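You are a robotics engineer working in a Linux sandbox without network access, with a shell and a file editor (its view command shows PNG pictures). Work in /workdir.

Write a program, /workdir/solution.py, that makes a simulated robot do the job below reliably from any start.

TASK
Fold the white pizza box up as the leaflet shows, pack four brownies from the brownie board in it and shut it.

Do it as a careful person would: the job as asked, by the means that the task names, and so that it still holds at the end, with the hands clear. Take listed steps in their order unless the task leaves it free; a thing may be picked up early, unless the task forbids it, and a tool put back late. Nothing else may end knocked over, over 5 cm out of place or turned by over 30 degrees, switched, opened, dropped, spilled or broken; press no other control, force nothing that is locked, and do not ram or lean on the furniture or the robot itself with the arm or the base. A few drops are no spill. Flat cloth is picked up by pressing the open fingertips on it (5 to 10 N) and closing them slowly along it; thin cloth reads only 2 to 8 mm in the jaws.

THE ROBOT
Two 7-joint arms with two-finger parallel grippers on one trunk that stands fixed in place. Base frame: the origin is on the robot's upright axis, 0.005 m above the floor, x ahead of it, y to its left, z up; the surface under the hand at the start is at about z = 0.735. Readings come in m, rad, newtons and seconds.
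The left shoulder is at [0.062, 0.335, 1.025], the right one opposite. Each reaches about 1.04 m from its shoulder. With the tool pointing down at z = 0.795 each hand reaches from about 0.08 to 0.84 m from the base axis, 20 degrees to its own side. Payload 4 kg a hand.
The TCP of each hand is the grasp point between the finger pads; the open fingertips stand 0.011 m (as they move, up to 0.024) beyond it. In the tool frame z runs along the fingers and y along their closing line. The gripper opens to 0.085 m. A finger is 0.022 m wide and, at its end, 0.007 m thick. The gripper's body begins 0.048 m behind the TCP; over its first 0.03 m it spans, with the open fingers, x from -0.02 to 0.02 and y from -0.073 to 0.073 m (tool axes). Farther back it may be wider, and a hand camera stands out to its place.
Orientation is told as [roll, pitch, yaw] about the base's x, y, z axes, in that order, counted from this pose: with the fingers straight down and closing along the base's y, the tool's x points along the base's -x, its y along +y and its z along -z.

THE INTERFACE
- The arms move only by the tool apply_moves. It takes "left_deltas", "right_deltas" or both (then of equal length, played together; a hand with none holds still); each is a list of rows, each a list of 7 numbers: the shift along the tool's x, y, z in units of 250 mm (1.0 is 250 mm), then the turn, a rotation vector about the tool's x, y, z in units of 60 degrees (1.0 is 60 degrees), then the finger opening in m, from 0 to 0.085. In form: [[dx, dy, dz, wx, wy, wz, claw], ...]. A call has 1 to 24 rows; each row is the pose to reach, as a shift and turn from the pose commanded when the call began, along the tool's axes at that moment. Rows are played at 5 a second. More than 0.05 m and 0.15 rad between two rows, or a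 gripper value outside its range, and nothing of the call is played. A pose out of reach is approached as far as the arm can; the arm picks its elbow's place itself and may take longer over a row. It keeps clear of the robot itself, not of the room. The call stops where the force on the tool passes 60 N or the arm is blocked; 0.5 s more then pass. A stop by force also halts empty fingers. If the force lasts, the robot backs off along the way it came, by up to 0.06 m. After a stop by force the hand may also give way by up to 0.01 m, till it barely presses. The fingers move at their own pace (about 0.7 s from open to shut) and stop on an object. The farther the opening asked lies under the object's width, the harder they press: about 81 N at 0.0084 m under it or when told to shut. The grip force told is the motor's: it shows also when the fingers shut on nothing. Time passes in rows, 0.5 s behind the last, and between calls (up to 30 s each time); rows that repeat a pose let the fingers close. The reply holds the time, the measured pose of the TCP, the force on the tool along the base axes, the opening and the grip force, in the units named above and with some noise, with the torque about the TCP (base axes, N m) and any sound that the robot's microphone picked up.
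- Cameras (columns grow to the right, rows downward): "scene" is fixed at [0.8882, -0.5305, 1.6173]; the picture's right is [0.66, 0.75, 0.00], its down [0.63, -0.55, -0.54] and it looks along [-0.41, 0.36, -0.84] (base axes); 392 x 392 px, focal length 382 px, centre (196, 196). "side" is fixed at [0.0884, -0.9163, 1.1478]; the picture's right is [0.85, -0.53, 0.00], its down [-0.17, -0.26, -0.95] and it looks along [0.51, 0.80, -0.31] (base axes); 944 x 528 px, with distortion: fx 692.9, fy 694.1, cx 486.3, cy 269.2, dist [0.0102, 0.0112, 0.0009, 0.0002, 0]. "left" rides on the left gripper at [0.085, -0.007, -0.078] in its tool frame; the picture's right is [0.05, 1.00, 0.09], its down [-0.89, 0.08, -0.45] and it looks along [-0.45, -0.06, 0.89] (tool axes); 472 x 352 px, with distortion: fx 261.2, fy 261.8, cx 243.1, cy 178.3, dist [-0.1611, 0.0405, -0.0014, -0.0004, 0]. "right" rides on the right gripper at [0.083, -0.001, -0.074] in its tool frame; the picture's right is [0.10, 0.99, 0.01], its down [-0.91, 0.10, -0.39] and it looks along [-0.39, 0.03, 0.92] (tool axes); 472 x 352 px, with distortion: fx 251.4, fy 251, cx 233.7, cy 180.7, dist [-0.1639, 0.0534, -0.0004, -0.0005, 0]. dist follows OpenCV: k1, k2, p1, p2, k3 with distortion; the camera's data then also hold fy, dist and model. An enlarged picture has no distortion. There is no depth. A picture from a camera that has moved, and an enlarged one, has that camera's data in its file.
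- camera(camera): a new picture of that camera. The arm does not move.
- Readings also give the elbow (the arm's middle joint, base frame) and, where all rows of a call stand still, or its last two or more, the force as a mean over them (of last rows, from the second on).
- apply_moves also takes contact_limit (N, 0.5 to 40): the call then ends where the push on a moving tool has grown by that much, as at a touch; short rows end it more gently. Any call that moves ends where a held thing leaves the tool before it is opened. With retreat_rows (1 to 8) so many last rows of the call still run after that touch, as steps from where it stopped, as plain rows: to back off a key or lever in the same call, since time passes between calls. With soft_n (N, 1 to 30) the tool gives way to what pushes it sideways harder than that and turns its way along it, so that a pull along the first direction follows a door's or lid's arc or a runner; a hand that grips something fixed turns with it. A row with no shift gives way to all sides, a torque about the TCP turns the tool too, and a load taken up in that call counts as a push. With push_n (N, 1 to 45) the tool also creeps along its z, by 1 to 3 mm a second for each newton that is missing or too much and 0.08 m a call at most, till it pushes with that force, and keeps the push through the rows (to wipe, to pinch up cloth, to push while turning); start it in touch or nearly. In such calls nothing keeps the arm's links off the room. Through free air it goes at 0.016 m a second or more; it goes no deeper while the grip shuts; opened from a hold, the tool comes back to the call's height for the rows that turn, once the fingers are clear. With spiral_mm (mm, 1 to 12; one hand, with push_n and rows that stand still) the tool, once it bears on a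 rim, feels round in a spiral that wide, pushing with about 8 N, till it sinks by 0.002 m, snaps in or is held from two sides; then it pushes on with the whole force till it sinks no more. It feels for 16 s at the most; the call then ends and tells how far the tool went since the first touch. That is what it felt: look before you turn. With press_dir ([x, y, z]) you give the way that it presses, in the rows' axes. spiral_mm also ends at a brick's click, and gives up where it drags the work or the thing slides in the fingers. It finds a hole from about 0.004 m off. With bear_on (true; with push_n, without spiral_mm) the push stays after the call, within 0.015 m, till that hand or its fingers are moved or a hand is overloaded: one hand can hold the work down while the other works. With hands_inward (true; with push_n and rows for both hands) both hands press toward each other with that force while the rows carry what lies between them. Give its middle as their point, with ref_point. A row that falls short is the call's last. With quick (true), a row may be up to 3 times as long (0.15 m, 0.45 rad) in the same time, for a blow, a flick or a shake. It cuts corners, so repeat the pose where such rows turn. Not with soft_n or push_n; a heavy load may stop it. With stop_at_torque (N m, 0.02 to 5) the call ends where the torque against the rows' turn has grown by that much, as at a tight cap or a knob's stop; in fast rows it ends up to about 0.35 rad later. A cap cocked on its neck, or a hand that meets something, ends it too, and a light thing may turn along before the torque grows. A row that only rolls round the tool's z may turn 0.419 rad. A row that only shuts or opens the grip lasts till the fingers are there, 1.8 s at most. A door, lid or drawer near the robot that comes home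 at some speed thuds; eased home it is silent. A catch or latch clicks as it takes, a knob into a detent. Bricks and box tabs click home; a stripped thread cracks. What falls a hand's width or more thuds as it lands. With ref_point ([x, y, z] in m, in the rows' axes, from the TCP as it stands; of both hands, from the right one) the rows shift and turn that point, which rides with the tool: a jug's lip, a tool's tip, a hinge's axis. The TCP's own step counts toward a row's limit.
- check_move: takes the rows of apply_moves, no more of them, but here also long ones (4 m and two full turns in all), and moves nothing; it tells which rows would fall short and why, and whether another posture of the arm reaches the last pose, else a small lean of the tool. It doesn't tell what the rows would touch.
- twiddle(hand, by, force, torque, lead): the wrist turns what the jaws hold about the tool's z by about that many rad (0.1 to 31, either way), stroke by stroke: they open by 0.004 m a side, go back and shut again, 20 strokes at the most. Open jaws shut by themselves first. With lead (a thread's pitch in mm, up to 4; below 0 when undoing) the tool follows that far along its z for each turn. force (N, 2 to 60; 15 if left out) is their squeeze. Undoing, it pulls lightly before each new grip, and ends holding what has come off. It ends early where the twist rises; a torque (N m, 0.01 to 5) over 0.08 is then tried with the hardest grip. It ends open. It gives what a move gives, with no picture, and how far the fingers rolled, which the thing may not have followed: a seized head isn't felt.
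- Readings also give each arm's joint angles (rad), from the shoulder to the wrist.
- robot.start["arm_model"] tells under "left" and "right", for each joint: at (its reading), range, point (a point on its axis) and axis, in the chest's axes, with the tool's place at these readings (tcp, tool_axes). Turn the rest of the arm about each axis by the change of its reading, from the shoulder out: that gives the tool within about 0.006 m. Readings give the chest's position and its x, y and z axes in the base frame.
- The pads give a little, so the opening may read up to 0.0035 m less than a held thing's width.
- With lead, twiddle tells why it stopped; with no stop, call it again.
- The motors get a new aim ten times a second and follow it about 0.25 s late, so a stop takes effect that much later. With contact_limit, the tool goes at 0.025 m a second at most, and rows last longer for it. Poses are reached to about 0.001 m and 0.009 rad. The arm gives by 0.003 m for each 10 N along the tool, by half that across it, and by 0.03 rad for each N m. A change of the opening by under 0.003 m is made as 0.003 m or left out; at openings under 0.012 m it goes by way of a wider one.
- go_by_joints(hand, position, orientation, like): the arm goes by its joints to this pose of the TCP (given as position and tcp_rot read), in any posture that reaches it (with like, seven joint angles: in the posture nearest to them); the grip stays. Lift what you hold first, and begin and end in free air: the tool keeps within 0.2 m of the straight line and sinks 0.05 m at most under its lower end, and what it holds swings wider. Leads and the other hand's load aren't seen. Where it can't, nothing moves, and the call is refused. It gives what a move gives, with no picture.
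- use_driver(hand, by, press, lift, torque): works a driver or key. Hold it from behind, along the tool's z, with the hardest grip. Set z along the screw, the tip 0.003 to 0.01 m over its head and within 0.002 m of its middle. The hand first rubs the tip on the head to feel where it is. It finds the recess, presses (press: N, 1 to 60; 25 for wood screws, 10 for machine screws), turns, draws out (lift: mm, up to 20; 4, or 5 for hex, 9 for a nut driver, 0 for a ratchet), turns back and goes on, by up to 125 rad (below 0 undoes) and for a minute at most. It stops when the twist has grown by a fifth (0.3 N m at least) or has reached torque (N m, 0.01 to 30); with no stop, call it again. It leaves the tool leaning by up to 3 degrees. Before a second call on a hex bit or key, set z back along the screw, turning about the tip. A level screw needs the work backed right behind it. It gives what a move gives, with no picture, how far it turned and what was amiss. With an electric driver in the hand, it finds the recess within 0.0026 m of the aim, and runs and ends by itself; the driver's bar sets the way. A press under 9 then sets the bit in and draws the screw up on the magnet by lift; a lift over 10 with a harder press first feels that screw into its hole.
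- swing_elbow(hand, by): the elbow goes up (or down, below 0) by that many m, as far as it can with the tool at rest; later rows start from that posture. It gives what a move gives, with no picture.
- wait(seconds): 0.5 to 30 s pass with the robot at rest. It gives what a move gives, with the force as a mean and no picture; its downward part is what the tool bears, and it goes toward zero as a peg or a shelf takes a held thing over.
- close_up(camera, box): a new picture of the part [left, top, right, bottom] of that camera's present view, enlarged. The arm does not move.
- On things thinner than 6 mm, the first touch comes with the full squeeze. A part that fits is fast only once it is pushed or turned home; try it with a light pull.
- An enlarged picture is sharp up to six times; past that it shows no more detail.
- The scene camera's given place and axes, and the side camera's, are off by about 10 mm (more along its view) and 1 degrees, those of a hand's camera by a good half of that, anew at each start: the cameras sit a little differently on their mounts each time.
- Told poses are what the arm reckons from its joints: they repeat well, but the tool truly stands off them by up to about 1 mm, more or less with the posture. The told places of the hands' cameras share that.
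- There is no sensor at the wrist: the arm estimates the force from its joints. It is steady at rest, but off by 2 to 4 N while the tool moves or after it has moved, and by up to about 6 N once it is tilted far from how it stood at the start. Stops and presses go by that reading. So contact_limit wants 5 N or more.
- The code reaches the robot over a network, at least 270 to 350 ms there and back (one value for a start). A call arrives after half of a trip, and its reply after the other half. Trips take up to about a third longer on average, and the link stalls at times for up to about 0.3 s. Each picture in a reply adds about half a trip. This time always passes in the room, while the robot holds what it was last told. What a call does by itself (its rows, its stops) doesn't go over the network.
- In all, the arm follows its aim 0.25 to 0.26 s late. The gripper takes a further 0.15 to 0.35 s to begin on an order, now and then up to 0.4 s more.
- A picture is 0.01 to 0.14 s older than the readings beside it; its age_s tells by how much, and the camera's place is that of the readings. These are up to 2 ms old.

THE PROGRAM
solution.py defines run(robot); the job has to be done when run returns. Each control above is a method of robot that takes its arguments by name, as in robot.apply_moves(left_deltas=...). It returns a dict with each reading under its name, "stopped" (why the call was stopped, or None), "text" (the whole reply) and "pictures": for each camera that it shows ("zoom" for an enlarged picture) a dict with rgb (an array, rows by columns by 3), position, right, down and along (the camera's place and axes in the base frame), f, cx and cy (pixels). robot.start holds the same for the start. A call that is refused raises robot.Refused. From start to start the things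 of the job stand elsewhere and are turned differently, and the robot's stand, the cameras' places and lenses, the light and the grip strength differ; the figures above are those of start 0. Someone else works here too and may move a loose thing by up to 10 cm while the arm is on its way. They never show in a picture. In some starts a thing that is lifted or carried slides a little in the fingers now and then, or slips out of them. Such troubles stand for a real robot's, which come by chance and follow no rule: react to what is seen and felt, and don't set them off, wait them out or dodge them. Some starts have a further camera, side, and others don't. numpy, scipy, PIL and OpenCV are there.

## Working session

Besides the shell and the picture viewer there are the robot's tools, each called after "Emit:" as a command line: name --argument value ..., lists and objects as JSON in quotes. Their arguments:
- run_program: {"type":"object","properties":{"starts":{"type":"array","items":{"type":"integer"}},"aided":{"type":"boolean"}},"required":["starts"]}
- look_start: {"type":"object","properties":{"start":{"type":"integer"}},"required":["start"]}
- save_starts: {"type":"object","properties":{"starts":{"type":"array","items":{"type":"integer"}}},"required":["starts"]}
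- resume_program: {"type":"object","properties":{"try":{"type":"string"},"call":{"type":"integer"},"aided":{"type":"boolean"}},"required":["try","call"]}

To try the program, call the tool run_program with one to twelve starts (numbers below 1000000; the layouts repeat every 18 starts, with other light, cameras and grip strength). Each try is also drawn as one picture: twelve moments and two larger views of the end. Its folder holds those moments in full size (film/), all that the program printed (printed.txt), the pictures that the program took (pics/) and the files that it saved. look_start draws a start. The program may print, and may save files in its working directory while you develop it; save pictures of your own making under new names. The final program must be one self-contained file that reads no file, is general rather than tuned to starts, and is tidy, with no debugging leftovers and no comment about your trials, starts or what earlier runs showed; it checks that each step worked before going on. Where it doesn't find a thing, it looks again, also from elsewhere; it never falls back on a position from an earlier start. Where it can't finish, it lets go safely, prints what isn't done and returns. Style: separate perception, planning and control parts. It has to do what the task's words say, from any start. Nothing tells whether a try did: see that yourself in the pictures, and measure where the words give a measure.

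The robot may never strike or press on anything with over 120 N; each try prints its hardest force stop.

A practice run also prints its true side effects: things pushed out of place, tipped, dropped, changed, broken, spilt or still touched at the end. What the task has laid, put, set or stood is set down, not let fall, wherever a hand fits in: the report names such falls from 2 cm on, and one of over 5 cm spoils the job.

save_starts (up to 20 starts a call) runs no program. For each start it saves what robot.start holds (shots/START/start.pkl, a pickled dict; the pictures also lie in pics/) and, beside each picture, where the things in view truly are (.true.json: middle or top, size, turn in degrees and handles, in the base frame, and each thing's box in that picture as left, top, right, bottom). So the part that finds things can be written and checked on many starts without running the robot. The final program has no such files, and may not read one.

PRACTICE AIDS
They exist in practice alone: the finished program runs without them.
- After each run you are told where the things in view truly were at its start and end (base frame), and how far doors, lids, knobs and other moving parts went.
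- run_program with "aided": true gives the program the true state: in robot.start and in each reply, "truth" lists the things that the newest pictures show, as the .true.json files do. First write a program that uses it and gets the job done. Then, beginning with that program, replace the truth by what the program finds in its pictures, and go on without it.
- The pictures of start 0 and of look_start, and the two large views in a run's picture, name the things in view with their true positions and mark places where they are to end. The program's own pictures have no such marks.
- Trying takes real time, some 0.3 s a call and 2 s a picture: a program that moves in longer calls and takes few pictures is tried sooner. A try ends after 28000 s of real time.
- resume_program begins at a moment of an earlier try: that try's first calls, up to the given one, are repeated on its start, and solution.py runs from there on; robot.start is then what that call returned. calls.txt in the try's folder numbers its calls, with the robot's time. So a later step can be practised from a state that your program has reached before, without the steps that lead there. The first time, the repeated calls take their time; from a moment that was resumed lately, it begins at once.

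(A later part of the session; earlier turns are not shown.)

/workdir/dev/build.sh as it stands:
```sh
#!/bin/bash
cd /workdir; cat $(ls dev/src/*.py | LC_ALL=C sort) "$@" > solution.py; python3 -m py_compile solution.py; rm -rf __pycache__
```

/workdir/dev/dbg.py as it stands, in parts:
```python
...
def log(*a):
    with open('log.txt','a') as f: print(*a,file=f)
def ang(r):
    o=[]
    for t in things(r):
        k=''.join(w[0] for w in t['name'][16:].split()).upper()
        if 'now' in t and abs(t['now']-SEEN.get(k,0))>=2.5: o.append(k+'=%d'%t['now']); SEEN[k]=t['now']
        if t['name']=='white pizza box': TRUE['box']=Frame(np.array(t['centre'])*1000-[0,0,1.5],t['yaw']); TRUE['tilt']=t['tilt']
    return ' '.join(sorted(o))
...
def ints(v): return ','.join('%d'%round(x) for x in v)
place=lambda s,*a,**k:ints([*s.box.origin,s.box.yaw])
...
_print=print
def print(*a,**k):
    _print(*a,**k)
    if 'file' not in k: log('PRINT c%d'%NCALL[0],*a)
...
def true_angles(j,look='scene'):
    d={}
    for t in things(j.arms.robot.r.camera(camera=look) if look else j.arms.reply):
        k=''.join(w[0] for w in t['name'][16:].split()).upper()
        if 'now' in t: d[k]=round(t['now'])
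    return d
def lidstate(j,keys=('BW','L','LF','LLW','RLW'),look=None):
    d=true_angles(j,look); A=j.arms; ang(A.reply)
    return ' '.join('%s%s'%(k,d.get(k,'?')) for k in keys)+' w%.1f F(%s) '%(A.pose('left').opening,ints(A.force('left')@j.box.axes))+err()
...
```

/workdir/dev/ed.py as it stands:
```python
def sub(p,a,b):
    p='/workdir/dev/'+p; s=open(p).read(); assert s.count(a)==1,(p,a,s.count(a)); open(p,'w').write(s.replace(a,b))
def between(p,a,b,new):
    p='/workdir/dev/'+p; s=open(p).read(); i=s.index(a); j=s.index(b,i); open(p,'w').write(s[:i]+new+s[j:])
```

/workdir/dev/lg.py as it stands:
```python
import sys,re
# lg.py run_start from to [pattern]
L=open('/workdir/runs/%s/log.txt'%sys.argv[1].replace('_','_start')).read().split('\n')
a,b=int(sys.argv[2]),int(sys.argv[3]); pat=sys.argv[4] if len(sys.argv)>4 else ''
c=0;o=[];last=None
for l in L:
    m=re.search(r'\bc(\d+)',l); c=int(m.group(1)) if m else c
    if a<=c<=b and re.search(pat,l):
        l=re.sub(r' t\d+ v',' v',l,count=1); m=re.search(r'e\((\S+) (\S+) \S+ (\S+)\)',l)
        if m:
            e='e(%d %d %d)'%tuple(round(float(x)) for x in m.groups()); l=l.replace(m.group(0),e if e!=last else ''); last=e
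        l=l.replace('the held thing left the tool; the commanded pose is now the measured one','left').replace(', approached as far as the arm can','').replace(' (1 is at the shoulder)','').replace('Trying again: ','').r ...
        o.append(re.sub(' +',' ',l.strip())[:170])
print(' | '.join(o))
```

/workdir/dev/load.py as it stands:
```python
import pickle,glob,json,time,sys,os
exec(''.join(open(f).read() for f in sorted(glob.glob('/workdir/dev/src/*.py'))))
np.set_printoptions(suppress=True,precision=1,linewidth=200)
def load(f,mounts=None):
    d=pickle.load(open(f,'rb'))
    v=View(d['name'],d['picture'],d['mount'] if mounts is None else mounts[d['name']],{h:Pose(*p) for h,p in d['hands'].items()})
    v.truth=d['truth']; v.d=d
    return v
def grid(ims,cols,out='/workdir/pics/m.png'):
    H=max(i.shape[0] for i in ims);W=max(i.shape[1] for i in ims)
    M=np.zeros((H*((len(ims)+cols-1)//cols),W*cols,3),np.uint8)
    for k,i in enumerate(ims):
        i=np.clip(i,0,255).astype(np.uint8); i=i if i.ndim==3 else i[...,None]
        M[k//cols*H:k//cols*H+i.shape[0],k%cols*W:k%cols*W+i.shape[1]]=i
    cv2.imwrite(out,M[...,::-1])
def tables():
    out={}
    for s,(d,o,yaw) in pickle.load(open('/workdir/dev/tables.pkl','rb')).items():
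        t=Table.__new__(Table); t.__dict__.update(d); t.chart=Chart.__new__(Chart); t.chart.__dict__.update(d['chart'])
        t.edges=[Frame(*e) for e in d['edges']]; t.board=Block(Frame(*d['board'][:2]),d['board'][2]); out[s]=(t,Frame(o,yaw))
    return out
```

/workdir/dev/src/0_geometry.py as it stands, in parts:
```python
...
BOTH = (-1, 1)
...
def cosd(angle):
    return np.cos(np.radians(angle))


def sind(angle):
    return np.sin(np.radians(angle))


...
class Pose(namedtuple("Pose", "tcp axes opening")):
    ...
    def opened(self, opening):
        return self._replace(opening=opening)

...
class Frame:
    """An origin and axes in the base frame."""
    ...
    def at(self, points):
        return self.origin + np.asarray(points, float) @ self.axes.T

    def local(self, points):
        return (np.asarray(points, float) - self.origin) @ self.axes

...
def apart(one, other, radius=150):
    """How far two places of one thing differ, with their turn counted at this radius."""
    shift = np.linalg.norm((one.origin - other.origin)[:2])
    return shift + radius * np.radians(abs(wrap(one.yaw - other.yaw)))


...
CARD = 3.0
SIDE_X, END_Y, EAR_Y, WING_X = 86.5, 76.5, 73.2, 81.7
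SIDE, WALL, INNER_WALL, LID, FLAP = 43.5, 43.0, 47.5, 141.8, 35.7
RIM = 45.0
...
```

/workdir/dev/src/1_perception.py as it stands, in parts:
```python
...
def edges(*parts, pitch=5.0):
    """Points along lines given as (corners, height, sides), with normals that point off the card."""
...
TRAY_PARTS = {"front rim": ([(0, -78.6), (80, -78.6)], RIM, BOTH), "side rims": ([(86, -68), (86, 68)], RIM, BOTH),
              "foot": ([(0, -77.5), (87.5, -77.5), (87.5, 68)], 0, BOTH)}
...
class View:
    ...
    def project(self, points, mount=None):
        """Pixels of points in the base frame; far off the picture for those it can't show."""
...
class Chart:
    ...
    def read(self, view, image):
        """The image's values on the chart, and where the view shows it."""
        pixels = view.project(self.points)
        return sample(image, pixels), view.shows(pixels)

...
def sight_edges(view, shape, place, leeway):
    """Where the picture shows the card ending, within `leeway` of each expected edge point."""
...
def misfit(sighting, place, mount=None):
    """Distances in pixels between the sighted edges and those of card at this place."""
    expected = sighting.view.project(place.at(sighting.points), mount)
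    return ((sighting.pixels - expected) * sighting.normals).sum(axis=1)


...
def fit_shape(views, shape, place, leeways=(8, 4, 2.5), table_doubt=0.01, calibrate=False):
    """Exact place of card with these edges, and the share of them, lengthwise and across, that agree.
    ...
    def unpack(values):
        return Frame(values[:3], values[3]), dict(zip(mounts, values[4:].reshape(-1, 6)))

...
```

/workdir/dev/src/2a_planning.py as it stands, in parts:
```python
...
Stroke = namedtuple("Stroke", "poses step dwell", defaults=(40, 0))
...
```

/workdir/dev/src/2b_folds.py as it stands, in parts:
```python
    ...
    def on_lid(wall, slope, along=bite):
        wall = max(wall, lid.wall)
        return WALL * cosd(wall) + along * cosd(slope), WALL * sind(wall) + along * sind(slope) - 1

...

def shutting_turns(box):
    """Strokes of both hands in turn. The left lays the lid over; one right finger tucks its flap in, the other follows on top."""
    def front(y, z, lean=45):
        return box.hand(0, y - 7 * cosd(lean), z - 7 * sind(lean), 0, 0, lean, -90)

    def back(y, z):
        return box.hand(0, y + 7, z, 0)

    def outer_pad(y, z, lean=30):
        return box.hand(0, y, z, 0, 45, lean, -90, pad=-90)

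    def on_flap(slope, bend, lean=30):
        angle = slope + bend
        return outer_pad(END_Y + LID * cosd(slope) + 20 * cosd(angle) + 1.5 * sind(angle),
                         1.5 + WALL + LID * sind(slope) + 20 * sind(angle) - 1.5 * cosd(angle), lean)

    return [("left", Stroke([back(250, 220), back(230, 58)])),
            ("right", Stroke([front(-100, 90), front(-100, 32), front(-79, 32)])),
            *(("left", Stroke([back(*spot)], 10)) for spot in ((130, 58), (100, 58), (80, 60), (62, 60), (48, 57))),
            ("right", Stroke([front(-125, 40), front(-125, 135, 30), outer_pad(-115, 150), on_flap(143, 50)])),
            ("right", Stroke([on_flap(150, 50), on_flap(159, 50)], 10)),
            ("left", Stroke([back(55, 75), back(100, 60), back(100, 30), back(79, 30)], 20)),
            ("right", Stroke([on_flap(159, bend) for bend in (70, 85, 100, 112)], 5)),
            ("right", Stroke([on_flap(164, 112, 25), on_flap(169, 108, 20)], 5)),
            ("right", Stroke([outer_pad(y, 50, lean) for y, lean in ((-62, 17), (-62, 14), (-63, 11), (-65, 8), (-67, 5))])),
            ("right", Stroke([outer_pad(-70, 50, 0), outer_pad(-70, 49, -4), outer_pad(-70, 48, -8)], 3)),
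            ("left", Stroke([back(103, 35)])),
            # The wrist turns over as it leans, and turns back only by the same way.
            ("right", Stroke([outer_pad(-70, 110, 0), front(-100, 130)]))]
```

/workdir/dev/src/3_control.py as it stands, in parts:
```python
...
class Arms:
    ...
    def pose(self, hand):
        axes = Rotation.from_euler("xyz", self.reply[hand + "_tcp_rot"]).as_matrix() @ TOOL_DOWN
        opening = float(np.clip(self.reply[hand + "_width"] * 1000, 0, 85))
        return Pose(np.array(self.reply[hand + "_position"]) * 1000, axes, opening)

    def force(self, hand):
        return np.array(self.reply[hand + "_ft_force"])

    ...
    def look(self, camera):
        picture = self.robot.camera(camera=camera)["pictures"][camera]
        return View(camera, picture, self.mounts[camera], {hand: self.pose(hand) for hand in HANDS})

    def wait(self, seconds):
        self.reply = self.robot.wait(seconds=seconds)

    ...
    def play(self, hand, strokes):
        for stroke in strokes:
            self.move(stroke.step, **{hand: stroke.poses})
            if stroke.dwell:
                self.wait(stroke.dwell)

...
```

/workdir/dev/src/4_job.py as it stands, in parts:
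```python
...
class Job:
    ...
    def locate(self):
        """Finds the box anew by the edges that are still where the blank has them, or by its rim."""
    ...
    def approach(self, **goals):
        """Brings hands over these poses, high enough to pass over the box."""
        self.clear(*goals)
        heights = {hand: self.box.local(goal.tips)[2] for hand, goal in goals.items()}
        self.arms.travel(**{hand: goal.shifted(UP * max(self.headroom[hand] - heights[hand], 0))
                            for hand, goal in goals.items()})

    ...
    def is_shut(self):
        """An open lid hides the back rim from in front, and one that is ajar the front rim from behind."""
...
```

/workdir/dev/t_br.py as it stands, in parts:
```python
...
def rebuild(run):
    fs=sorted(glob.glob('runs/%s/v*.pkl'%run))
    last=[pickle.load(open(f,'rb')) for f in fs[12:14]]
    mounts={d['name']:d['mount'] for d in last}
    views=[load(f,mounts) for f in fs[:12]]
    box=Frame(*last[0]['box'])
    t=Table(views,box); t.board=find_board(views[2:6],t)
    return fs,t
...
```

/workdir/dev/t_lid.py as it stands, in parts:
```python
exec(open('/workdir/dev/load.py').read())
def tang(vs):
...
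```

View /workdir/pics/m.png

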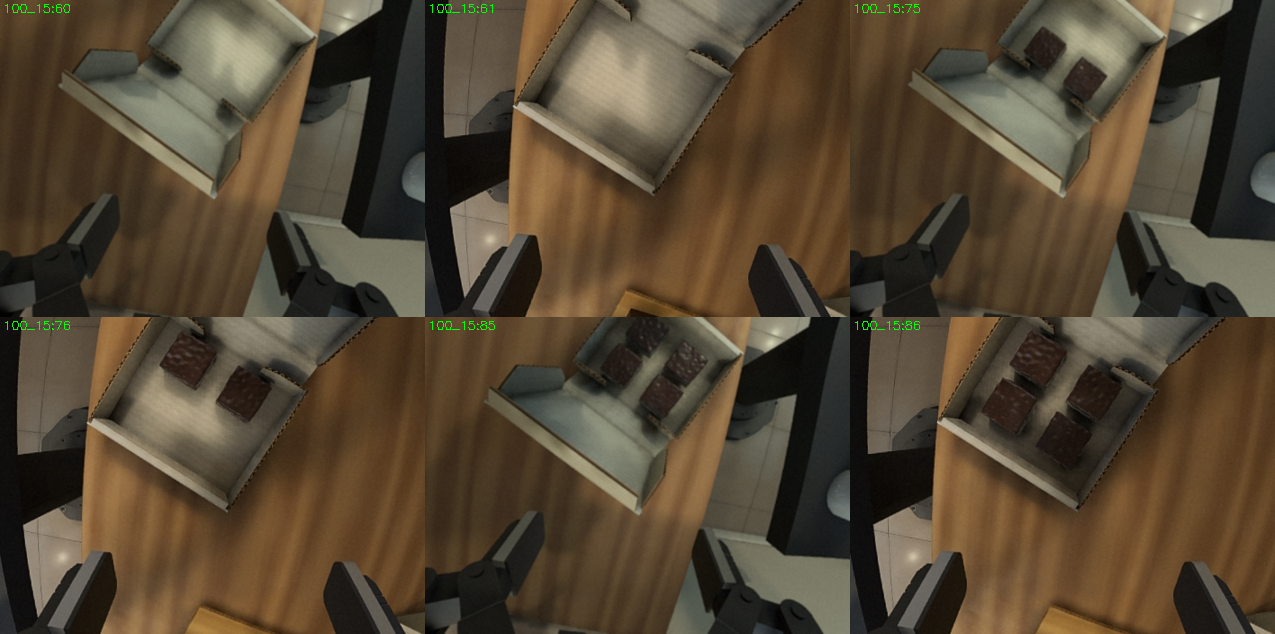

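```bash
cd /workdir; sed -n '21,28p;/^class Chart/,/^def edge_contrast/p' dev/src/1_perception.py
```

```text
FLAT_PARTS = {"front": (FRONT_CUT, CARD, BOTH), "lid": (LID_CUT, CARD, BOTH),
              -1: (SIDE_CUT, CARD, [-1]), 1: (SIDE_CUT, CARD, [1])}
FLAT_BLANK = edges(*FLAT_PARTS.values())
TRAY_PARTS = {"front rim": ([(0, -78.6), (80, -78.6)], RIM, BOTH), "side rims": ([(86, -68), (86, 68)], RIM, BOTH),
              "foot": ([(0, -77.5), (87.5, -77.5), (87.5, 68)], 0, BOTH)}
FRONT_RIM = edges(TRAY_PARTS["front rim"])
BACK_RIM = edges(([(80, 79), (0, 79)], RIM, BOTH))

class Chart:
    """A level grid of cells, on which pictures are laid out as seen from straight above."""

    def __init__(self, low, high, height, cell):
        self.low, self.height, self.cell = np.array(low[:2], float), height, cell
        x, y = np.meshgrid(np.arange(low[0], high[0], cell), np.arange(low[1], high[1], cell))
        self.points = np.stack([x, y, np.full(x.shape, float(height))], axis=-1)

    def cells(self, points):
        return (points[..., :2] - self.low) / self.cell

    def read(self, view, image):
        """The image's values on the chart, and where the view shows it."""
        pixels = view.project(self.points)
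        return sample(image, pixels), view.shows(pixels)

    def paleness(self, view):
        """From -1 on wood to 1 on things as colourless as the card; 0 where nothing is seen."""
        warmth, shown = self.read(view, view.warmth)
        if shown.sum() < 100:
            return np.zeros(shown.shape, np.float32)
        pale, wood = np.percentile(warmth[shown], (8, 85))
        step = np.clip((wood - pale) / 2, 0.08, 0.25)
        return (np.clip((pale + step - warmth) / (0.5 * step), -1, 1) * shown).astype(np.float32)


def search_shape(views, shape, low, high, table, yaws, cell=4.0, gap=7.0):
    """Rough place of card with these edges, its origin within low..high, and how well it matches."""
    reach = int(np.ceil((np.linalg.norm(shape.points[:, :2], axis=1).max() + gap) / cell)) + 1
    levels = []
    for level in np.unique(shape.points[:, 2]):
        chart = Chart(np.array(low) - reach * cell, np.array(high) + reach * cell, table + level, cell)
        pale = np.clip(sum(chart.paleness(view) for view in views), -1, 1)
        levels.append((shape.points[:, 2] == level, cv2.GaussianBlur(pale, (0, 0), 0.8)))
    best = (-np.inf, None)
    for yaw in yaws:
        score = 0
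        for chosen, pale in levels:
            stencil = np.zeros((2 * reach + 1, 2 * reach + 1), np.float32)
            for side in (1, -1):
                spots = (shape.points[chosen] - side * gap * shape.normals[chosen]) @ turn("z", yaw).T
                column, row = (np.round(spots[:, :2] / cell).astype(int) + reach).T
                np.add.at(stencil, (row, column), side / (2 * len(shape.points)))
            score = score + cv2.matchTemplate(pale, stencil, cv2.TM_CCORR)
        row, column = np.unravel_index(score.argmax(), score.shape)
        if score[row, column] > best[0]:
            best = (score[row, column], Frame((low[0] + column * cell, low[1] + row * cell, table), yaw))
    return best[1], best[0]


Sighting = namedtuple("Sighting", "view points pixels normals scale lengthwise found")


def sight_edges(view, shape, place, leeway):
    """Where the picture shows the card ending, within `leeway` of each expected edge point."""
    pixels = view.project(place.at(shape.points))
    tangents = view.project(place.at(shape.points + np.cross(UP, shape.normals))) - pixels
    normals = tangents[:, ::-1] * (1, -1) / (np.linalg.norm(tangents, axis=1, keepdims=True) + 1e-9)
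    scale = ((view.project(place.at(shape.points + shape.normals)) - pixels) * normals).sum(axis=1)
    normals, scale = normals * np.sign(scale)[:, None], np.abs(scale)
    span = np.clip(leeway * scale, 2, 30)
    ends = (span + 3)[:, None] * normals
    heights, outside = shape.points[:, 2], ((place.local(view.eye) - shape.points) * shape.normals).sum(axis=1)
    against_table = (heights == CARD) | ((heights > CARD) == (outside < 10))
    usable = against_table & view.shows(pixels - ends) & view.shows(pixels + ends) & (scale > 0.15)
    points, pixels, normals, scale, span = (v[usable] for v in (shape.points, pixels, normals, scale, span))

    steps = np.arange(-36, 36.1, 0.5)
    lines = pixels[:, None] + steps[None, :, None] * normals[:, None]
    beside = normals[:, None, ::-1] * (1, -1)
    blue, warmth = (np.mean([sample(image, lines + k * beside) for k in (-1.5, 0, 1.5)], axis=0)
                    for image in (view.blue, view.warmth))
    drop = np.roll(blue, 1, axis=1) - np.roll(blue, -1, axis=1)
    warming = np.roll(warmth, -7, axis=1) - np.roll(warmth, 5, axis=1)
    merit = drop * np.clip(warming / 0.15, 0, 1) * (np.abs(steps) <= span[:, None])
    merit *= (drop >= np.roll(drop, 1, axis=1)) & (drop > np.roll(drop, -1, axis=1))
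    line, best = np.arange(len(points)), merit.argmax(axis=1)
    before, peak, after = (drop[line, best + k] for k in (-1, 0, 1))
    offset = steps[best] + 0.25 * (after - before) / np.maximum(2 * peak - before - after, 1e-6)
    found = merit[line, best] > 0.04 * blue[line, best]
    return Sighting(view, points[found], (pixels + offset[:, None] * normals)[found], normals[found],
                    scale[found], np.abs(shape.normals[usable, 0]) > 0.7, found)


def misfit(sighting, place, mount=None):
    """Distances in pixels between the sighted edges and those of card at this place."""
    expected = sighting.view.project(place.at(sighting.points), mount)
    return ((sighting.pixels - expected) * sighting.normals).sum(axis=1)


MOUNT_DOUBT = np.array([6, 6, 9, 0.7, 0.7, 0.7])


def fit_shape(views, shape, place, leeways=(8, 4, 2.5), table_doubt=0.01, calibrate=False):
    """Exact place of card with these edges, and the share of them, lengthwise and across, that agree.

    The table's height may give by about `table_doubt`. With `calibrate`, the cameras'
    mounts are fitted too and are corrected in place.
    """
    mounts = {view.name: view.mount for view in views} if calibrate else {}
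    table = place.origin[2]

    def unpack(values):
        return Frame(values[:3], values[3]), dict(zip(mounts, values[4:].reshape(-1, 6)))

    def errors(values):
        frame, tried = unpack(values)
        off = np.concatenate([misfit(s, frame, tried.get(s.view.name)) for s in sightings])
        off = np.sign(off) * slack * np.sqrt(np.log1p((off / slack) ** 2))
        return np.concatenate([off, [(values[2] - table) / table_doubt], (values[:4] - start[:4]) / 30]
                              + [mount / MOUNT_DOUBT for mount in tried.values()])

    for leeway in leeways:
        sightings = [sight_edges(view, shape, place, leeway) for view in views]
        slack = leeway / 4
        start = np.concatenate([place.origin, [place.yaw], *mounts.values()])
        place, fitted = unpack(least_squares(errors, start, x_scale="jac", max_nfev=25).x)
        for name, mount in fitted.items():
            mounts[name][:] = mount
    sought = np.concatenate([s.lengthwise for s in sightings])
    agreeing = np.concatenate([s.lengthwise[s.found][np.abs(misfit(s, place)) < np.maximum(1.2, 2 * s.scale)]
                               for s in sightings])
    return place, min((agreeing == way).sum() / max((sought == way).sum(), 15) for way in (False, True))


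def share_seen(views, shape, place, leeway):
    """The share of the edges in sight that lie where they are expected."""
    found = np.concatenate([sight_edges(view, shape, place, leeway).found for view in views])
    return found.sum() / max(len(found), 10)


def edge_contrast(view, frame, ends):
```

```bash
cd /workdir; cat > /tmp/a.py <<'E'
exec(open('/workdir/dev/load.py').read())
fs=sorted(glob.glob('runs/100_start15/v*.pkl'))
ims=[]
for k in (60,85):
    vs=[load(f) for f in fs[k:k+2]]; box=Frame(*vs[0].d['box'])
    for v in vs:
        im=cv2.resize(v.rgb,None,fx=2,fy=2,interpolation=cv2.INTER_CUBIC)*1.5
        for n,p in TRAY_PARTS.items():
            s=sight_edges(v,edges(p),box,3); print(k,v.name,n,s.found.sum(),len(s.found),np.abs(misfit(s,box)).round(1).tolist()[:12])
            for q in s.pixels: cv2.circle(im,tuple((q*2+0.5).astype(int)),1,(0,255,0))
        if k>70: ims.append(im[:500,150:850])
grid(ims,2)
E
python3 /tmp/a.py; for r in runs/100_* runs/081_*; do echo $r $(grep -E ' locate ' $r/log.txt | awk '{print $5}' | sort -n | head -4); done
```

```text
60 left front rim 11 11 [0.4, 0.4, 0.3, 0.4, 0.4, 0.2, 0.4, 0.4, 0.3, 0.6, 0.4]
60 left side rims 34 39 [0.5, 0.6, 0.4, 0.4, 0.6, 0.9, 0.8, 0.9, 0.9, 0.7, 0.5, 0.7]
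60 left foot 0 0 []
60 right front rim 30 30 [0.1, 0.1, 0.2, 0.1, 0.1, 0.2, 0.1, 0.2, 0.1, 0.1, 0.1, 0.2]
60 right side rims 50 50 [1.5, 0.4, 2.0, 0.7, 1.6, 0.4, 1.8, 0.4, 1.8, 0.9, 1.5, 0.3]
60 right foot 0 0 []
85 left front rim 10 10 [0.3, 0.5, 0.5, 0.4, 0.4, 0.6, 0.4, 0.4, 0.5, 0.5]
85 left side rims 19 39 [1.2, 1.3, 1.2, 1.1, 1.3, 0.5, 0.4, 1.1, 0.3, 0.5, 0.4, 0.6]
85 left foot 0 0 []
85 right front rim 30 30 [0.2, 0.2, 0.3, 0.3, 0.2, 0.3, 0.1, 0.2, 0.1, 0.3, 0.1, 0.2]
85 right side rims 50 50 [2.0, 0.4, 2.2, 0.6, 1.9, 0.2, 2.1, 0.2, 2.1, 0.7, 1.9, 0.1]
85 right foot 0 0 []
runs/100_start0 0.93 0.97 0.97 0.97
runs/100_start1 0.70 0.97 0.97 0.99
runs/100_start10 0.68 0.94 0.94 0.95
runs/100_start11 0.60 0.68 0.69 0.91
runs/100_start12 0.59 0.85 0.89 0.94
runs/100_start15 0.17 0.23 0.51 0.54
runs/100_start16 0.95 0.95 0.97 0.97
runs/100_start17 0.97 0.98 0.99 0.99
runs/100_start2 0.97 0.97 0.97 0.97
runs/100_start4 0.93 0.93 0.93 0.94
runs/100_start6 0.76 0.81 0.91 0.93
runs/100_start7 0.99 0.99 0.99 0.99
runs/081_start1 0.00 0.69 0.72 0.96
runs/081_start10 0.95 0.98 0.99 1.00
runs/081_start13 0.74 0.96 0.97 0.97
runs/081_start14 0.00 0.78 0.80 0.93
runs/081_start15 0.99 1.00 1.00 1.00
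runs/081_start16 0.67 0.71 0.74 0.97
runs/081_start17 0.99 0.99 0.99 0.99
runs/081_start2 0.96 0.96 0.96 0.96
runs/081_start3 0.71 0.73 0.76 0.97
runs/081_start5 0.71 0.74 0.74 0.77
runs/081_start6 0.95 0.98 1.00 1.00
runs/081_start9 0.63 0.94 0.97 0.98
```

View /workdir/pics/m.png

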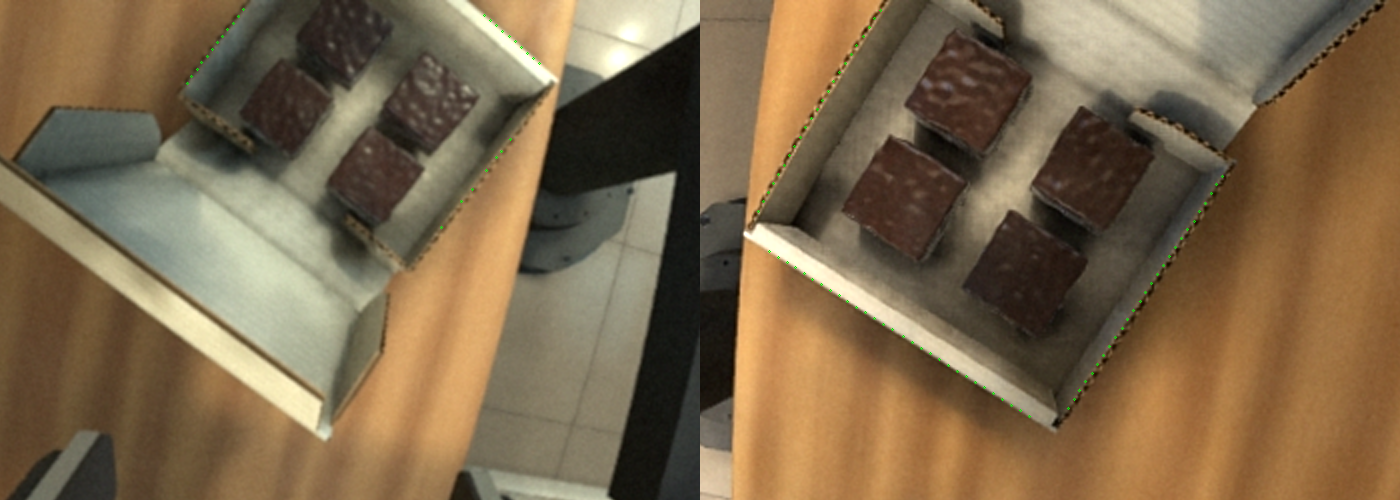

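```bash
cd /workdir; cat > /tmp/a.py <<'E'
exec(open('/workdir/dev/load.py').read())
R=[]
for path in sorted(glob.glob('runs/100_*')+glob.glob('runs/081_*')):
    fs=sorted(glob.glob(path+'/v*.pkl'))
    ks=[int(re.search(r' v(\d+)',l).group(1)) for l in open(path+'/log.txt') if ' locate ' in l]
    ks=[k for k in ks if k>58]; ks=ks[:1]+ks[-3:]
    for k in ks:
        vs=[load(f) for f in fs[k-2:k]]
        if 'lid' in vs[0].d['marks']: continue
        t=[x for x in vs[0].truth+vs[1].truth if x['name']=='white pizza box'][0]
        box=Frame(*vs[0].d['box']); true=Frame(np.array(t['centre'])*1000,t['yaw'])
        if apart(box,true)>10: continue
        r=[]
        for x in (84.5,85,85.5,86):
            P=dict(TRAY_PARTS); P['side rims']=([(x,-68),(x,68)],RIM,BOTH)
            p,a=fit_shape(vs,edges(*P.values()),box,(12,6,3)); r+=[a,p.local(true.origin)[0]]
        R.append(r)
R=np.array(R); np.set_printoptions(precision=2); print(len(R)); print(np.percentile(R,[0,5,20,50,80,100],axis=0))
E
python3 /tmp/a.py
```

```text
79
[[ 0.35 -3.16  0.35 -3.27  0.35 -3.73  0.56 -4.34]
 [ 0.38 -2.82  0.38 -2.26  0.41 -2.3   0.67 -2.8 ]
 [ 0.46 -2.16  0.49 -1.69  0.58 -1.2   0.75 -0.92]
 [ 0.53  0.85  0.56  0.35  0.83 -0.19  0.96 -0.25]
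 [ 0.57  2.42  0.75  1.82  0.97  1.19  0.99  0.53]
 [ 1.    3.36  0.98  2.79  1.    2.1   1.    2.11]]
```

```bash
cd /workdir; cat > /tmp/e.py <<'E'
exec(open('dev/ed.py').read())
P='src/1_perception.py'
between(P,'def misfit(','MOUNT_DOUBT =','''def misfit(sighting, place, splay, mount=None):
    """Distances in pixels between the sighted edges and those of card at this place, its side rims out by `splay`."""
    x, y, z = sighting.points.T
    expected = sighting.view.project(place.at(np.column_stack([x + splay * x / SIDE_X * (z > CARD), y, z])), mount)
    return ((sighting.pixels - expected) * sighting.normals).sum(axis=1)


''')
sub(P,"return Frame(values[:3], values[3]), dict(zip(mounts, values[4:].reshape(-1, 6)))","return Frame(values[:3], values[3]), values[4], dict(zip(mounts, values[5:].reshape(-1, 6)))")
sub(P,"frame, tried = unpack(values)","frame, splay, tried = unpack(values)")
sub(P,"misfit(s, frame, tried.get(s.view.name))","misfit(s, frame, splay, tried.get(s.view.name))")
sub(P,"[off, [(values[2] - table) / table_doubt], ","[off, [(values[2] - table) / table_doubt, splay], ")
sub(P,"[place.yaw], *mounts.values()","[place.yaw, 0], *mounts.values()")
sub(P,"place, fitted = unpack(","place, splay, fitted = unpack(")
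sub(P,"""[np.abs(misfit(s, place)) < np""","""[np.abs(misfit(s, place, splay)) < np""")
E
python3 /tmp/e.py; sed -i 's/for x in (84.5,85,85.5,86)/for x in (85.5,86,86.5)/' /tmp/a.py; python3 /tmp/a.py
```

```text
79
[[ 0.28 -2.42  0.24 -1.41  0.24 -1.3 ]
 [ 0.51 -1.19  0.54 -1.16  0.66 -1.14]
 [ 0.75 -0.75  0.75 -0.63  0.76 -0.54]
 [ 0.96 -0.13  0.96 -0.03  0.96 -0.02]
 [ 0.99  0.47  0.99  0.51  0.99  0.52]
 [ 1.    1.05  1.    1.04  1.    1.05]]
```

```bash
cd /workdir; cat > /tmp/e.py <<'E'
exec(open('dev/ed.py').read())
P='src/1_perception.py'
between(P,"    agreeing = np.concatenate(","    return place, min(","""    agreeing = np.concatenate([s.lengthwise[s.found][np.abs(misfit(s, place, splay)) < tolerance(s)] for s in sightings])
""")
sub(P,'MOUNT_DOUBT = np','''def tolerance(sighting):
    """In pixels; a rim may show by either face of the card."""
    return np.maximum(1.2, np.where(sighting.points[:, 2] > CARD, CARD, 2) * sighting.scale)


MOUNT_DOUBT = np''')
E
python3 /tmp/e.py; sed -i 's/        R.append(r)/        R.append(r)\n        if min(r[::2])<0.66: print(path,k,len(fs),np.round(r,2).tolist())/' /tmp/a.py; python3 /tmp/a.py
```

```text
runs/081_start13 95 96 [0.52, -1.51, 0.57, 0.19, 0.69, 0.12]
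runs/081_start9 85 86 [0.62, 0.27, 0.62, 0.3, 0.6, 0.39]
runs/100_start0 89 90 [0.5, -1.4, 0.5, -1.41, 0.45, 0.28]
runs/100_start10 126 127 [0.71, -1.11, 0.56, -1.31, 0.85, -1.3]
runs/100_start12 90 91 [0.33, -0.82, 0.25, 0.78, 0.24, 0.83]
runs/100_start7 85 86 [0.51, -2.42, 0.55, -0.81, 0.6, -0.83]
79
[[ 0.33 -2.42  0.25 -1.41  0.24 -1.3 ]
 [ 0.61 -1.19  0.57 -1.16  0.66 -1.14]
 [ 0.75 -0.75  0.76 -0.63  0.76 -0.54]
 [ 0.97 -0.13  0.97 -0.03  0.96 -0.02]
 [ 0.99  0.47  0.99  0.51  0.99  0.52]
 [ 1.    1.05  1.    1.04  1.    1.05]]
```

```bash
cd /workdir; cat > /tmp/b.py <<'E'
exec(open('/workdir/dev/load.py').read())
ims=[]
for run,k in (('100_start12',88),('100_start0',87)):
    fs=sorted(glob.glob('runs/%s/v*.pkl'%run))
    vs=[load(f) for f in fs[k:k+2]]; box=Frame(*vs[0].d['box'])
    box,a=fit_shape(vs,edges(*TRAY_PARTS.values()),box,(12,6,3))
    for v in vs:
        im=cv2.resize(v.rgb,None,fx=2,fy=2,interpolation=cv2.INTER_CUBIC)*1.2
        for n,p in TRAY_PARTS.items():
            s=sight_edges(v,edges(p),box,3); print(k,v.name,n,s.found.sum(),len(s.found),(misfit(s,box,0)/s.scale).round(1).tolist()[:12])
            for q in s.pixels: cv2.circle(im,tuple((q*2+0.5).astype(int)),1,(0,255,0))
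        if k==88: ims.append(im[:450,150:850])
grid(ims,2)
E
python3 /tmp/b.py
```

```text
88 left front rim 0 0 []
88 left side rims 6 38 [0.6, -0.2, 0.6, 0.0, -2.9, -2.9]
88 left foot 0 0 []
88 right front rim 30 30 [0.0, 0.0, 0.1, -0.1, 0.1, -0.0, -0.0, 0.1, -0.0, -0.0, 0.1, -0.1]
88 right side rims 23 54 [0.2, 0.3, 0.3, 0.2, 0.3, 0.2, 0.3, 0.2, 0.6, 0.3, -0.0, -0.1]
88 right foot 0 0 []
87 left front rim 0 0 []
87 left side rims 32 34 [-1.3, -1.3, -1.3, -1.1, -1.1, -1.1, -1.1, -1.0, -1.0, -1.0, -1.0, -1.1]
87 left foot 0 0 []
87 right front rim 30 30 [-0.0, -0.0, -0.1, 0.0, -0.1, -0.0, -0.1, -0.0, -0.1, 0.1, -0.1, 0.3]
87 right side rims 54 54 [-2.2, -0.8, -1.9, -0.8, -1.9, -1.1, -1.9, -0.4, -2.0, -0.6, -1.9, -0.6]
87 right foot 0 0 []
```

View /workdir/pics/m.png

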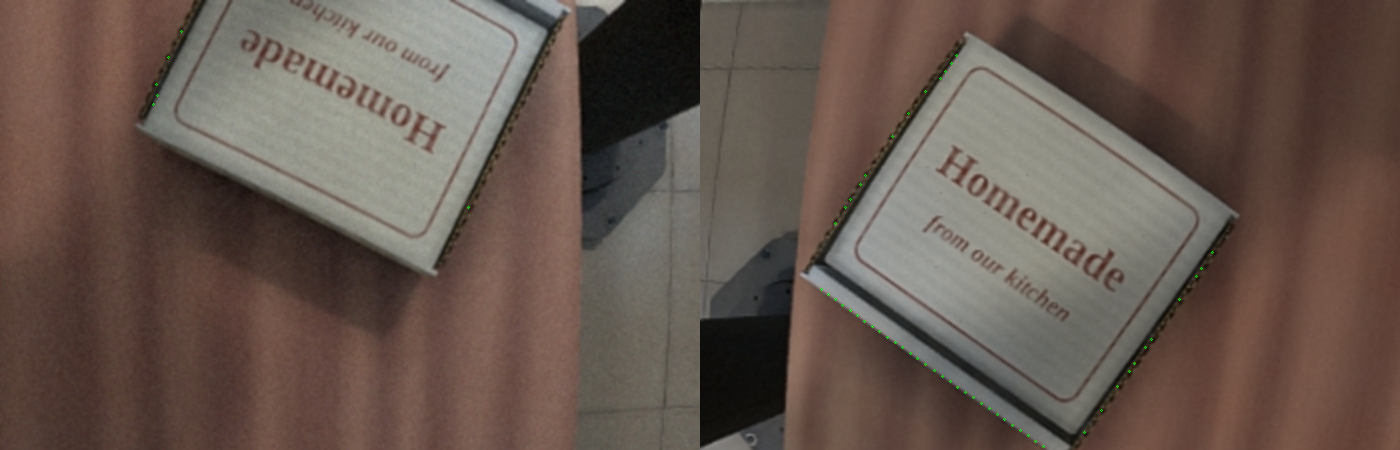

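```bash
cd /workdir; cat > /tmp/e.py <<'E'
exec(open('dev/ed.py').read())
P='src/1_perception.py'
between(P,'def misfit(','def tolerance','''def splayed(points, by):
    """The side rims lean in or out a little, and a shut lid ends short of them."""
    x, y, z = points.T
    return np.column_stack([x + by * x / SIDE_X * (z > CARD), y, z])


def misfit(sighting, place, splay, mount=None):
    """Distances in pixels between the sighted edges and those of card at this place."""
    expected = sighting.view.project(place.at(splayed(sighting.points, splay)), mount)
    return ((sighting.pixels - expected) * sighting.normals).sum(axis=1)


''')
sub(P,"    table = place.origin[2]\n","    table, splay = place.origin[2], 0.0\n")
sub(P,"        sightings = [sight_edges(view, shape, place, leeway) for view in views]\n","        shape = shape._replace(points=splayed(shape.points, splay))\n        sightings = [sight_edges(view, shape, place, leeway) for view in views]\n")
s=open('dev/src/2b_folds.py').read()
s=s[:s.index('def shutting_turns')]+'''def shutting_turns(box):
    """Strokes of both hands in turn: the left backs the back wall and leads the lid, the right tucks its flap in."""
    ajar = 156

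    def front(y, z, lean):
        return box.hand(0, y - 7 * cosd(lean), z - 7 * sind(lean), 0, 0, lean, -90)

    def back(y, z, lean):
        return box.hand(0, y + 7 * cosd(lean), z - 7 * sind(lean), 0, 0, lean, 90)

    def astride_hinge(slope, away=0):
        return box.hand(0, 79 + away, 35 + away / 2, 0, 80, 8 + 0.945 * (180 - slope), 90, pad=90)

    def on_flap_edge(bend, lean, gap=1):
        y = END_Y + LID * cosd(ajar) + FLAP * cosd(ajar + bend)
        z = 1.5 + WALL + LID * sind(ajar) + FLAP * sind(ajar + bend)
        return front(y - gap + 10 * sind(lean), z - 10 * cosd(lean), lean)

    return [("left", Stroke([back(250, 220, 0), back(230, 30, 3)])),
            ("right", Stroke([front(-100, 90, 45), front(-100, 32, 45), front(-79, 32, 45)])),
            # The wall comes up before the lid comes over, or the wings would catch on the ears.
            ("left", Stroke([back(171, 24, 14), back(132, 24, 21), back(101, 28, 27), back(79, 35, 30)], 10)),
            ("right", Stroke([front(-125, 40, 45), front(-125, 185, 30), front(-36, 185, 30)])),
            ("right", Stroke([front(-36, 106, 30)], 10)),
            ("left", Stroke([back(125, 60, 20), back(125, 60, 20).opened(80), astride_hinge(ajar, 30)], 15)),
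            ("left", Stroke([astride_hinge(ajar)], 8)),
            ("right", Stroke([front(-36, 130, 30), front(-105, 130, 20), on_flap_edge(56, 5, 18)], 15)),
            ("right", Stroke([on_flap_edge(*stage) for stage in ((56, 5), (70, 8), (85, 14), (97, 20), (106, 25))], 5)),
            ("left", Stroke([astride_hinge(160)], 3)),
            ("right", Stroke([front(-61, 56, 30)], 3)),
            ("left", Stroke([astride_hinge(174)], 3)),
            ("right", Stroke([front(-75, 58, 30), front(-75, 85, 30), front(-42, 85, 30)], 15)),
            ("right", Stroke([front(-42, 45, 30)], 5)),
            ("left", Stroke([astride_hinge(174, 25)], 15)),
            ("right", Stroke([front(-42, 110, 30), front(-100, 130, 45)]))]
'''
open('dev/src/2b_folds.py','w').write(s)
E
python3 /tmp/e.py; sed -i 's/for x in (85.5,86,86.5)/for x in (86,)/' /tmp/a.py; python3 /tmp/a.py
cat > /tmp/sh <<'E'
A.look('right'); _print('c',NCALL[0],'v',len(SHOTS))
turns = shutting_turns(j.box)
j.approach(**{hand: stroke.poses[0] for hand, stroke in turns[:2]})
def show(k,h):
    d=true_angles(j,None); ang(A.reply)
    _print(k,h[0],*[d.get(x,'?') for x in ('BW','L','LF','LLW','LBE')],'w%.0f'%A.pose('left').opening,'F'+ints((A.force(h)@j.box.axes)[1:]),'e%.0f'%j.box.local(TRUE['box'].origin)[1],end=' | ')
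for k,(hand, stroke) in enumerate(turns):
    A.play(hand, [stroke])
    if k>1: show(k,hand)
j.locate(); _print(lidstate(j),j.is_shut()); A.wait(30); _print(lidstate(j))
E
python3 dev/resume.py 100_2:60:271,100_17:60:275,100_6:60:282,100_15:60:283,100_11:60:274 "j.pack()
$(cat /tmp/sh)"
```

```text
79
[[ 0.67 -1.29]
 [ 0.72 -1.14]
 [ 0.87 -0.48]
 [ 0.97 -0.03]
 [ 0.99  0.52]
 [ 1.    1.05]]
[('100_2:60:271', 597.7), ('100_17:60:275', 628.9), ('100_6:60:282', 623.6), ('100_15:60:283', 636.0), ('100_11:60:274', 624.0)]
```

Emit:
resume_program --try "100_start2" --call 271 --aided true

```text
start 2: the program ran to its end; ended at 939 s after 168 calls; force stops 0; side effects: none; picture: runs/101_start2/film.png
truly, at the start (base frame, m): white pizza box middle [0.477, 0.198, 0.736], turned -92.0 degrees; brownie middle [0.445, -0.04, 0.761], turned -142.0 degrees; white pizza box inside top [0.479, 0.198, 0.737], turned -92.0 degrees; brownie middle [0.418, -0.147, 0.761], turned 60.0 degrees; brownie middle [0.503, -0.207, 0.761], turned -26.0 degrees; brownie middle [0.539, -0.077, 0.761], turned -102.0 degrees; brownie board middle [0.472, -0.126, 0.741], turned 67.0 degrees; white pizza box back wall middle [0.575, 0.194, 0.736], turned to -0.0 degrees (shut 90.0, open 0.0); white pizza box right side middle [0.473, 0.09, 0.736], turned to 0.0 degrees (shut 90.0, open 0.0); white pizza box right back ear middle [0.57, 0.086, 0.736], turned to 0.0 degrees (shut 90.0, open 0.0); box leaflet middle [0.759, -0.16, 0.867], turned -87.0 degrees; white pizza box front wall middle [0.379, 0.202, 0.736], turned to -0.0 degrees (shut 90.0, open 0.0); white pizza box left side middle [0.481, 0.306, 0.736], turned to 0.0 degrees (shut 90.0, open 0.0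); white pizza box left back ear middle [0.579, 0.302, 0.736], turned to 0.0 degrees (shut 90.0, open 0.0); white pizza box lid middle [0.668, 0.191, 0.736], turned to 0.0 degrees (shut 90.0, open 0.0); white pizza box right front ear middle [0.372, 0.094, 0.736], turned to -0.0 degrees (shut 90.0, open 0.0)
truly, at the end (base frame, m): white pizza box middle [0.459, 0.242, 0.736], turned -20.0 degrees; brownie middle [0.438, 0.288, 0.751], turned -20.0 degrees; white pizza box inside top [0.459, 0.244, 0.737], turned -20.0 degrees; brownie middle [0.503, 0.265, 0.751], turned -109.0 degrees; brownie middle [0.417, 0.232, 0.751], turned 70.0 degrees; brownie middle [0.484, 0.21, 0.751], turned -110.0 degrees; white pizza box lid middle [0.461, 0.249, 0.777], turned to 94.0 degrees (shut 90.0, open 0.0); white pizza box back wall middle [0.485, 0.315, 0.758], turned to 87.9 degrees (shut 90.0, open 0.0); white pizza box right back ear middle [0.542, 0.29, 0.758], turned to 89.6 degrees (shut 90.0, open 0.0); white pizza box left back ear middle [0.425, 0.333, 0.758], turned to 89.4 degrees (shut 90.0, open 0.0); white pizza box right lid wing middle [0.537, 0.219, 0.76], turned to 91.5 degrees (shut 90.0, open 0.0); white pizza box left lid wing middle [0.384, 0.274, 0.76], turned to 94.5 degrees (shut 90.0, open 0.0); white pizza box right side middle [0.54, 0.213, 0.758], turned to 89.4 degrees (shut 90.0, open 0.0); white pizza box left side middle [0.377, 0.272, 0.758], turned to 89.4 degrees (shut 90.0, open 0.0); white pizza box wall top middle [0.434, 0.173, 0.78], turned to 80.5 degrees (shut 90.0, open 0.0); white pizza box lid flap middle [0.436, 0.181, 0.757], turned to 85.7 degrees (shut 90.0, open 0.0)
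truly, parts that move: white pizza box back wall turns from 90 (shut) to 0 (open) degrees: -0 at the start, -0.3 to 90.6 on the way, 87.9 at the end; white pizza box right side turns from 90 (shut) to 0 (open) degrees: 0 at the start, 0 to 139.7 on the way, 89.4 at the end; white pizza box right back ear turns from 90 (shut) to 0 (open) degrees: 0 at the start, -11.1 to 172 on the way, 89.6 at the end; white pizza box front wall turns from 90 (shut) to 0 (open) degrees: -0 at the start, -0 to 90.7 on the way, 89.4 at the end; white pizza box left side turns from 90 (shut) to 0 (open) degrees: 0 at the start, 0 to 142.2 on the way, 89.4 at the end; white pizza box left back ear turns from 90 (shut) to 0 (open) degrees: 0 at the start, -17.4 to 171.9 on the way, 89.4 at the end; white pizza box lid turns from 90 (shut) to 0 (open) degrees: 0 at the start, 0 to 94 on the way, 94 at the end; white pizza box right front ear turns from 90 (shut) to 0 (open) degrees: -0 at the start, -11.2 to 145 on the way, 89.5 at the end
Trying again: the brownie slips in the fingers.
Trying again: the brownie slips in the fingers.
c 144 v 46
2 l 82 44 ? ? 92 w0 F4,4 e-3 | 3 r 83 44 49 94 92 w0 F-2,-3 e-4 | 4 r 83 67 69 94 92 w0 F-14,22 e-4 | 5 l 84 72 51 95 89 w80 F1,1 e7 | 6 l 91 66 49 94 90 w80 F2,1 e2 | 7 r 91 66 49 94 90 w80 F0,1 e2 | 8 r 86 69 103 ? 90 w81 F-5,-4 e2 | 9 l 87 70 104 ? 90 w81 F6,10 e2 | 10 r 89 71 100 ? 90 w80 F-1,-3 e2 | 11 l 87 86 91 ? 90 w80 F3,3 e1 | 12 r 88 85 92 94 90 w80 F-1,-1 e1 | 13 r 89 93 87 ? 91 w80 F1,2 e0 | 14 l 89 93 87 ? 91 w80 F-1,0 e0 | 15 r 88 94 ? 94 89 w80 F2,-3 e0 | BW88 L94 LF86 LLW? RLW92 w85.0 F(1,1,1) e(-0.3 -0.5 0.5 -0.2) True
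BW88 L94 LF86 LLW94 RLW92 w85.0 F(1,1,-1) e(-0.3 -0.5 0.5 -0.2)
```

```bash
cd /workdir; cat > /tmp/e.py <<'E'
exec(open('dev/ed.py').read())
P='src/2b_folds.py'
sub(P,'''front(-125, 185, 30), front(-36, 185, 30)])),
            ("right", Stroke([front(-36, 106, 30)], 10)),''','''front(-125, 195, 30), front(31, 195, 30)])),
            ("right", Stroke([on_lid(slope) for slope in (118, 130, 143, ajar)], 10)),''')
sub(P,"front(-36, 130, 30), front(-105","front(-25, 130, 30), front(-105")
sub(P,"    def on_flap_edge(",'''    def on_lid(slope):
        return front(END_Y + 13 + 125 * cosd(slope), WALL + 9.5 + 125 * sind(slope), 30)

    def on_flap_edge(''')
E
python3 /tmp/e.py; python3 dev/lg.py 101_2 0 150 'close_in|take|lift|grip_force|!' | sed -E 's/c[0-9]+ v[0-9]+ //g'
python3 dev/resume.py 100_2:60:271,100_17:60:275,100_6:60:282,100_15:60:283,100_11:60:274 "j.pack()
$(cat /tmp/sh)"
```

```text
close_in (-1,0,15 y0 s46.0/48 t0)(-1,0,15 y0 s46.0/48 t0) e(0 0 0) LS=88 RBE=95 | take sq1.8 (0,-1,15 y0 s48.5/48 t0) | lift 9.5 g1.4(0,-1,15 y0 s46.4/48 t0) | close_in (-1,0,15 y-1 s46.5/48 t0)(0,0,15 y0 s46.0/48 t0) | take sq2.3 (0,0,15 y0 s48.7/48 t0) | lift 9.0 g0.7(-1,-1,15 y0 s46.4/48 t0) | close_in (-1,0,15 y-1 s46.5/48 t0)(-1,0,15 y0 s46.5/48 t0) | take sq8.1 (0,0,15 y0 s48.5/48 t0) | lift 0.0 g0.9(0,0,24 y0 s40.4/48 t0) | grip_force 0.5(-1,-3,14 y0 s40.4/48 t0) LFE=89 | grip_force 1.0(0,-3,14 y0 s40.4/48 t0) | close_in (-1,1,15 y1 s46.0/48 t0)(-1,0,15 y1 s46.5/48 t0) e(-1 0 0) | take sq8.1 (0,0,15 y0 s48.5/48 t0) | lift 0.0 g1.0(0,0,24 y0 s40.4/48 t0) | grip_force 1.0(0,-3,15 y0 s40.4/48 t0) RS=88 | close_in (-2,0,15 y0 s45.6/48 t0)(-1,-1,15 y-1 s46.0/48 t0) e(0 0 0) | take sq8.1 (0,0,15 y0 s48.5/48 t0) | lift 0.0 g1.1(0,0,23 y0 s40.4/48 t0) | grip_force 1.1(0,-3,14 y0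 s40.4/48 t0) | close_in (-1,0,15 y-3 s46.0/48 t0)(0,0,15 y-1 s45.6/48 t0) | take sq7.7 (0,0,15 y0 s48.5/48 t0) | lift 0.0 g1.3(0,0,24 y0 s40.4/48 t0) | grip_force 1.0(-1,-2,14 y0 s40.4/48 t0)
[('100_2:60:271', 597.7), ('100_17:60:275', 628.9), ('100_6:60:282', 623.6), ('100_15:60:283', 636.0), ('100_11:60:274', 624.0)]
```

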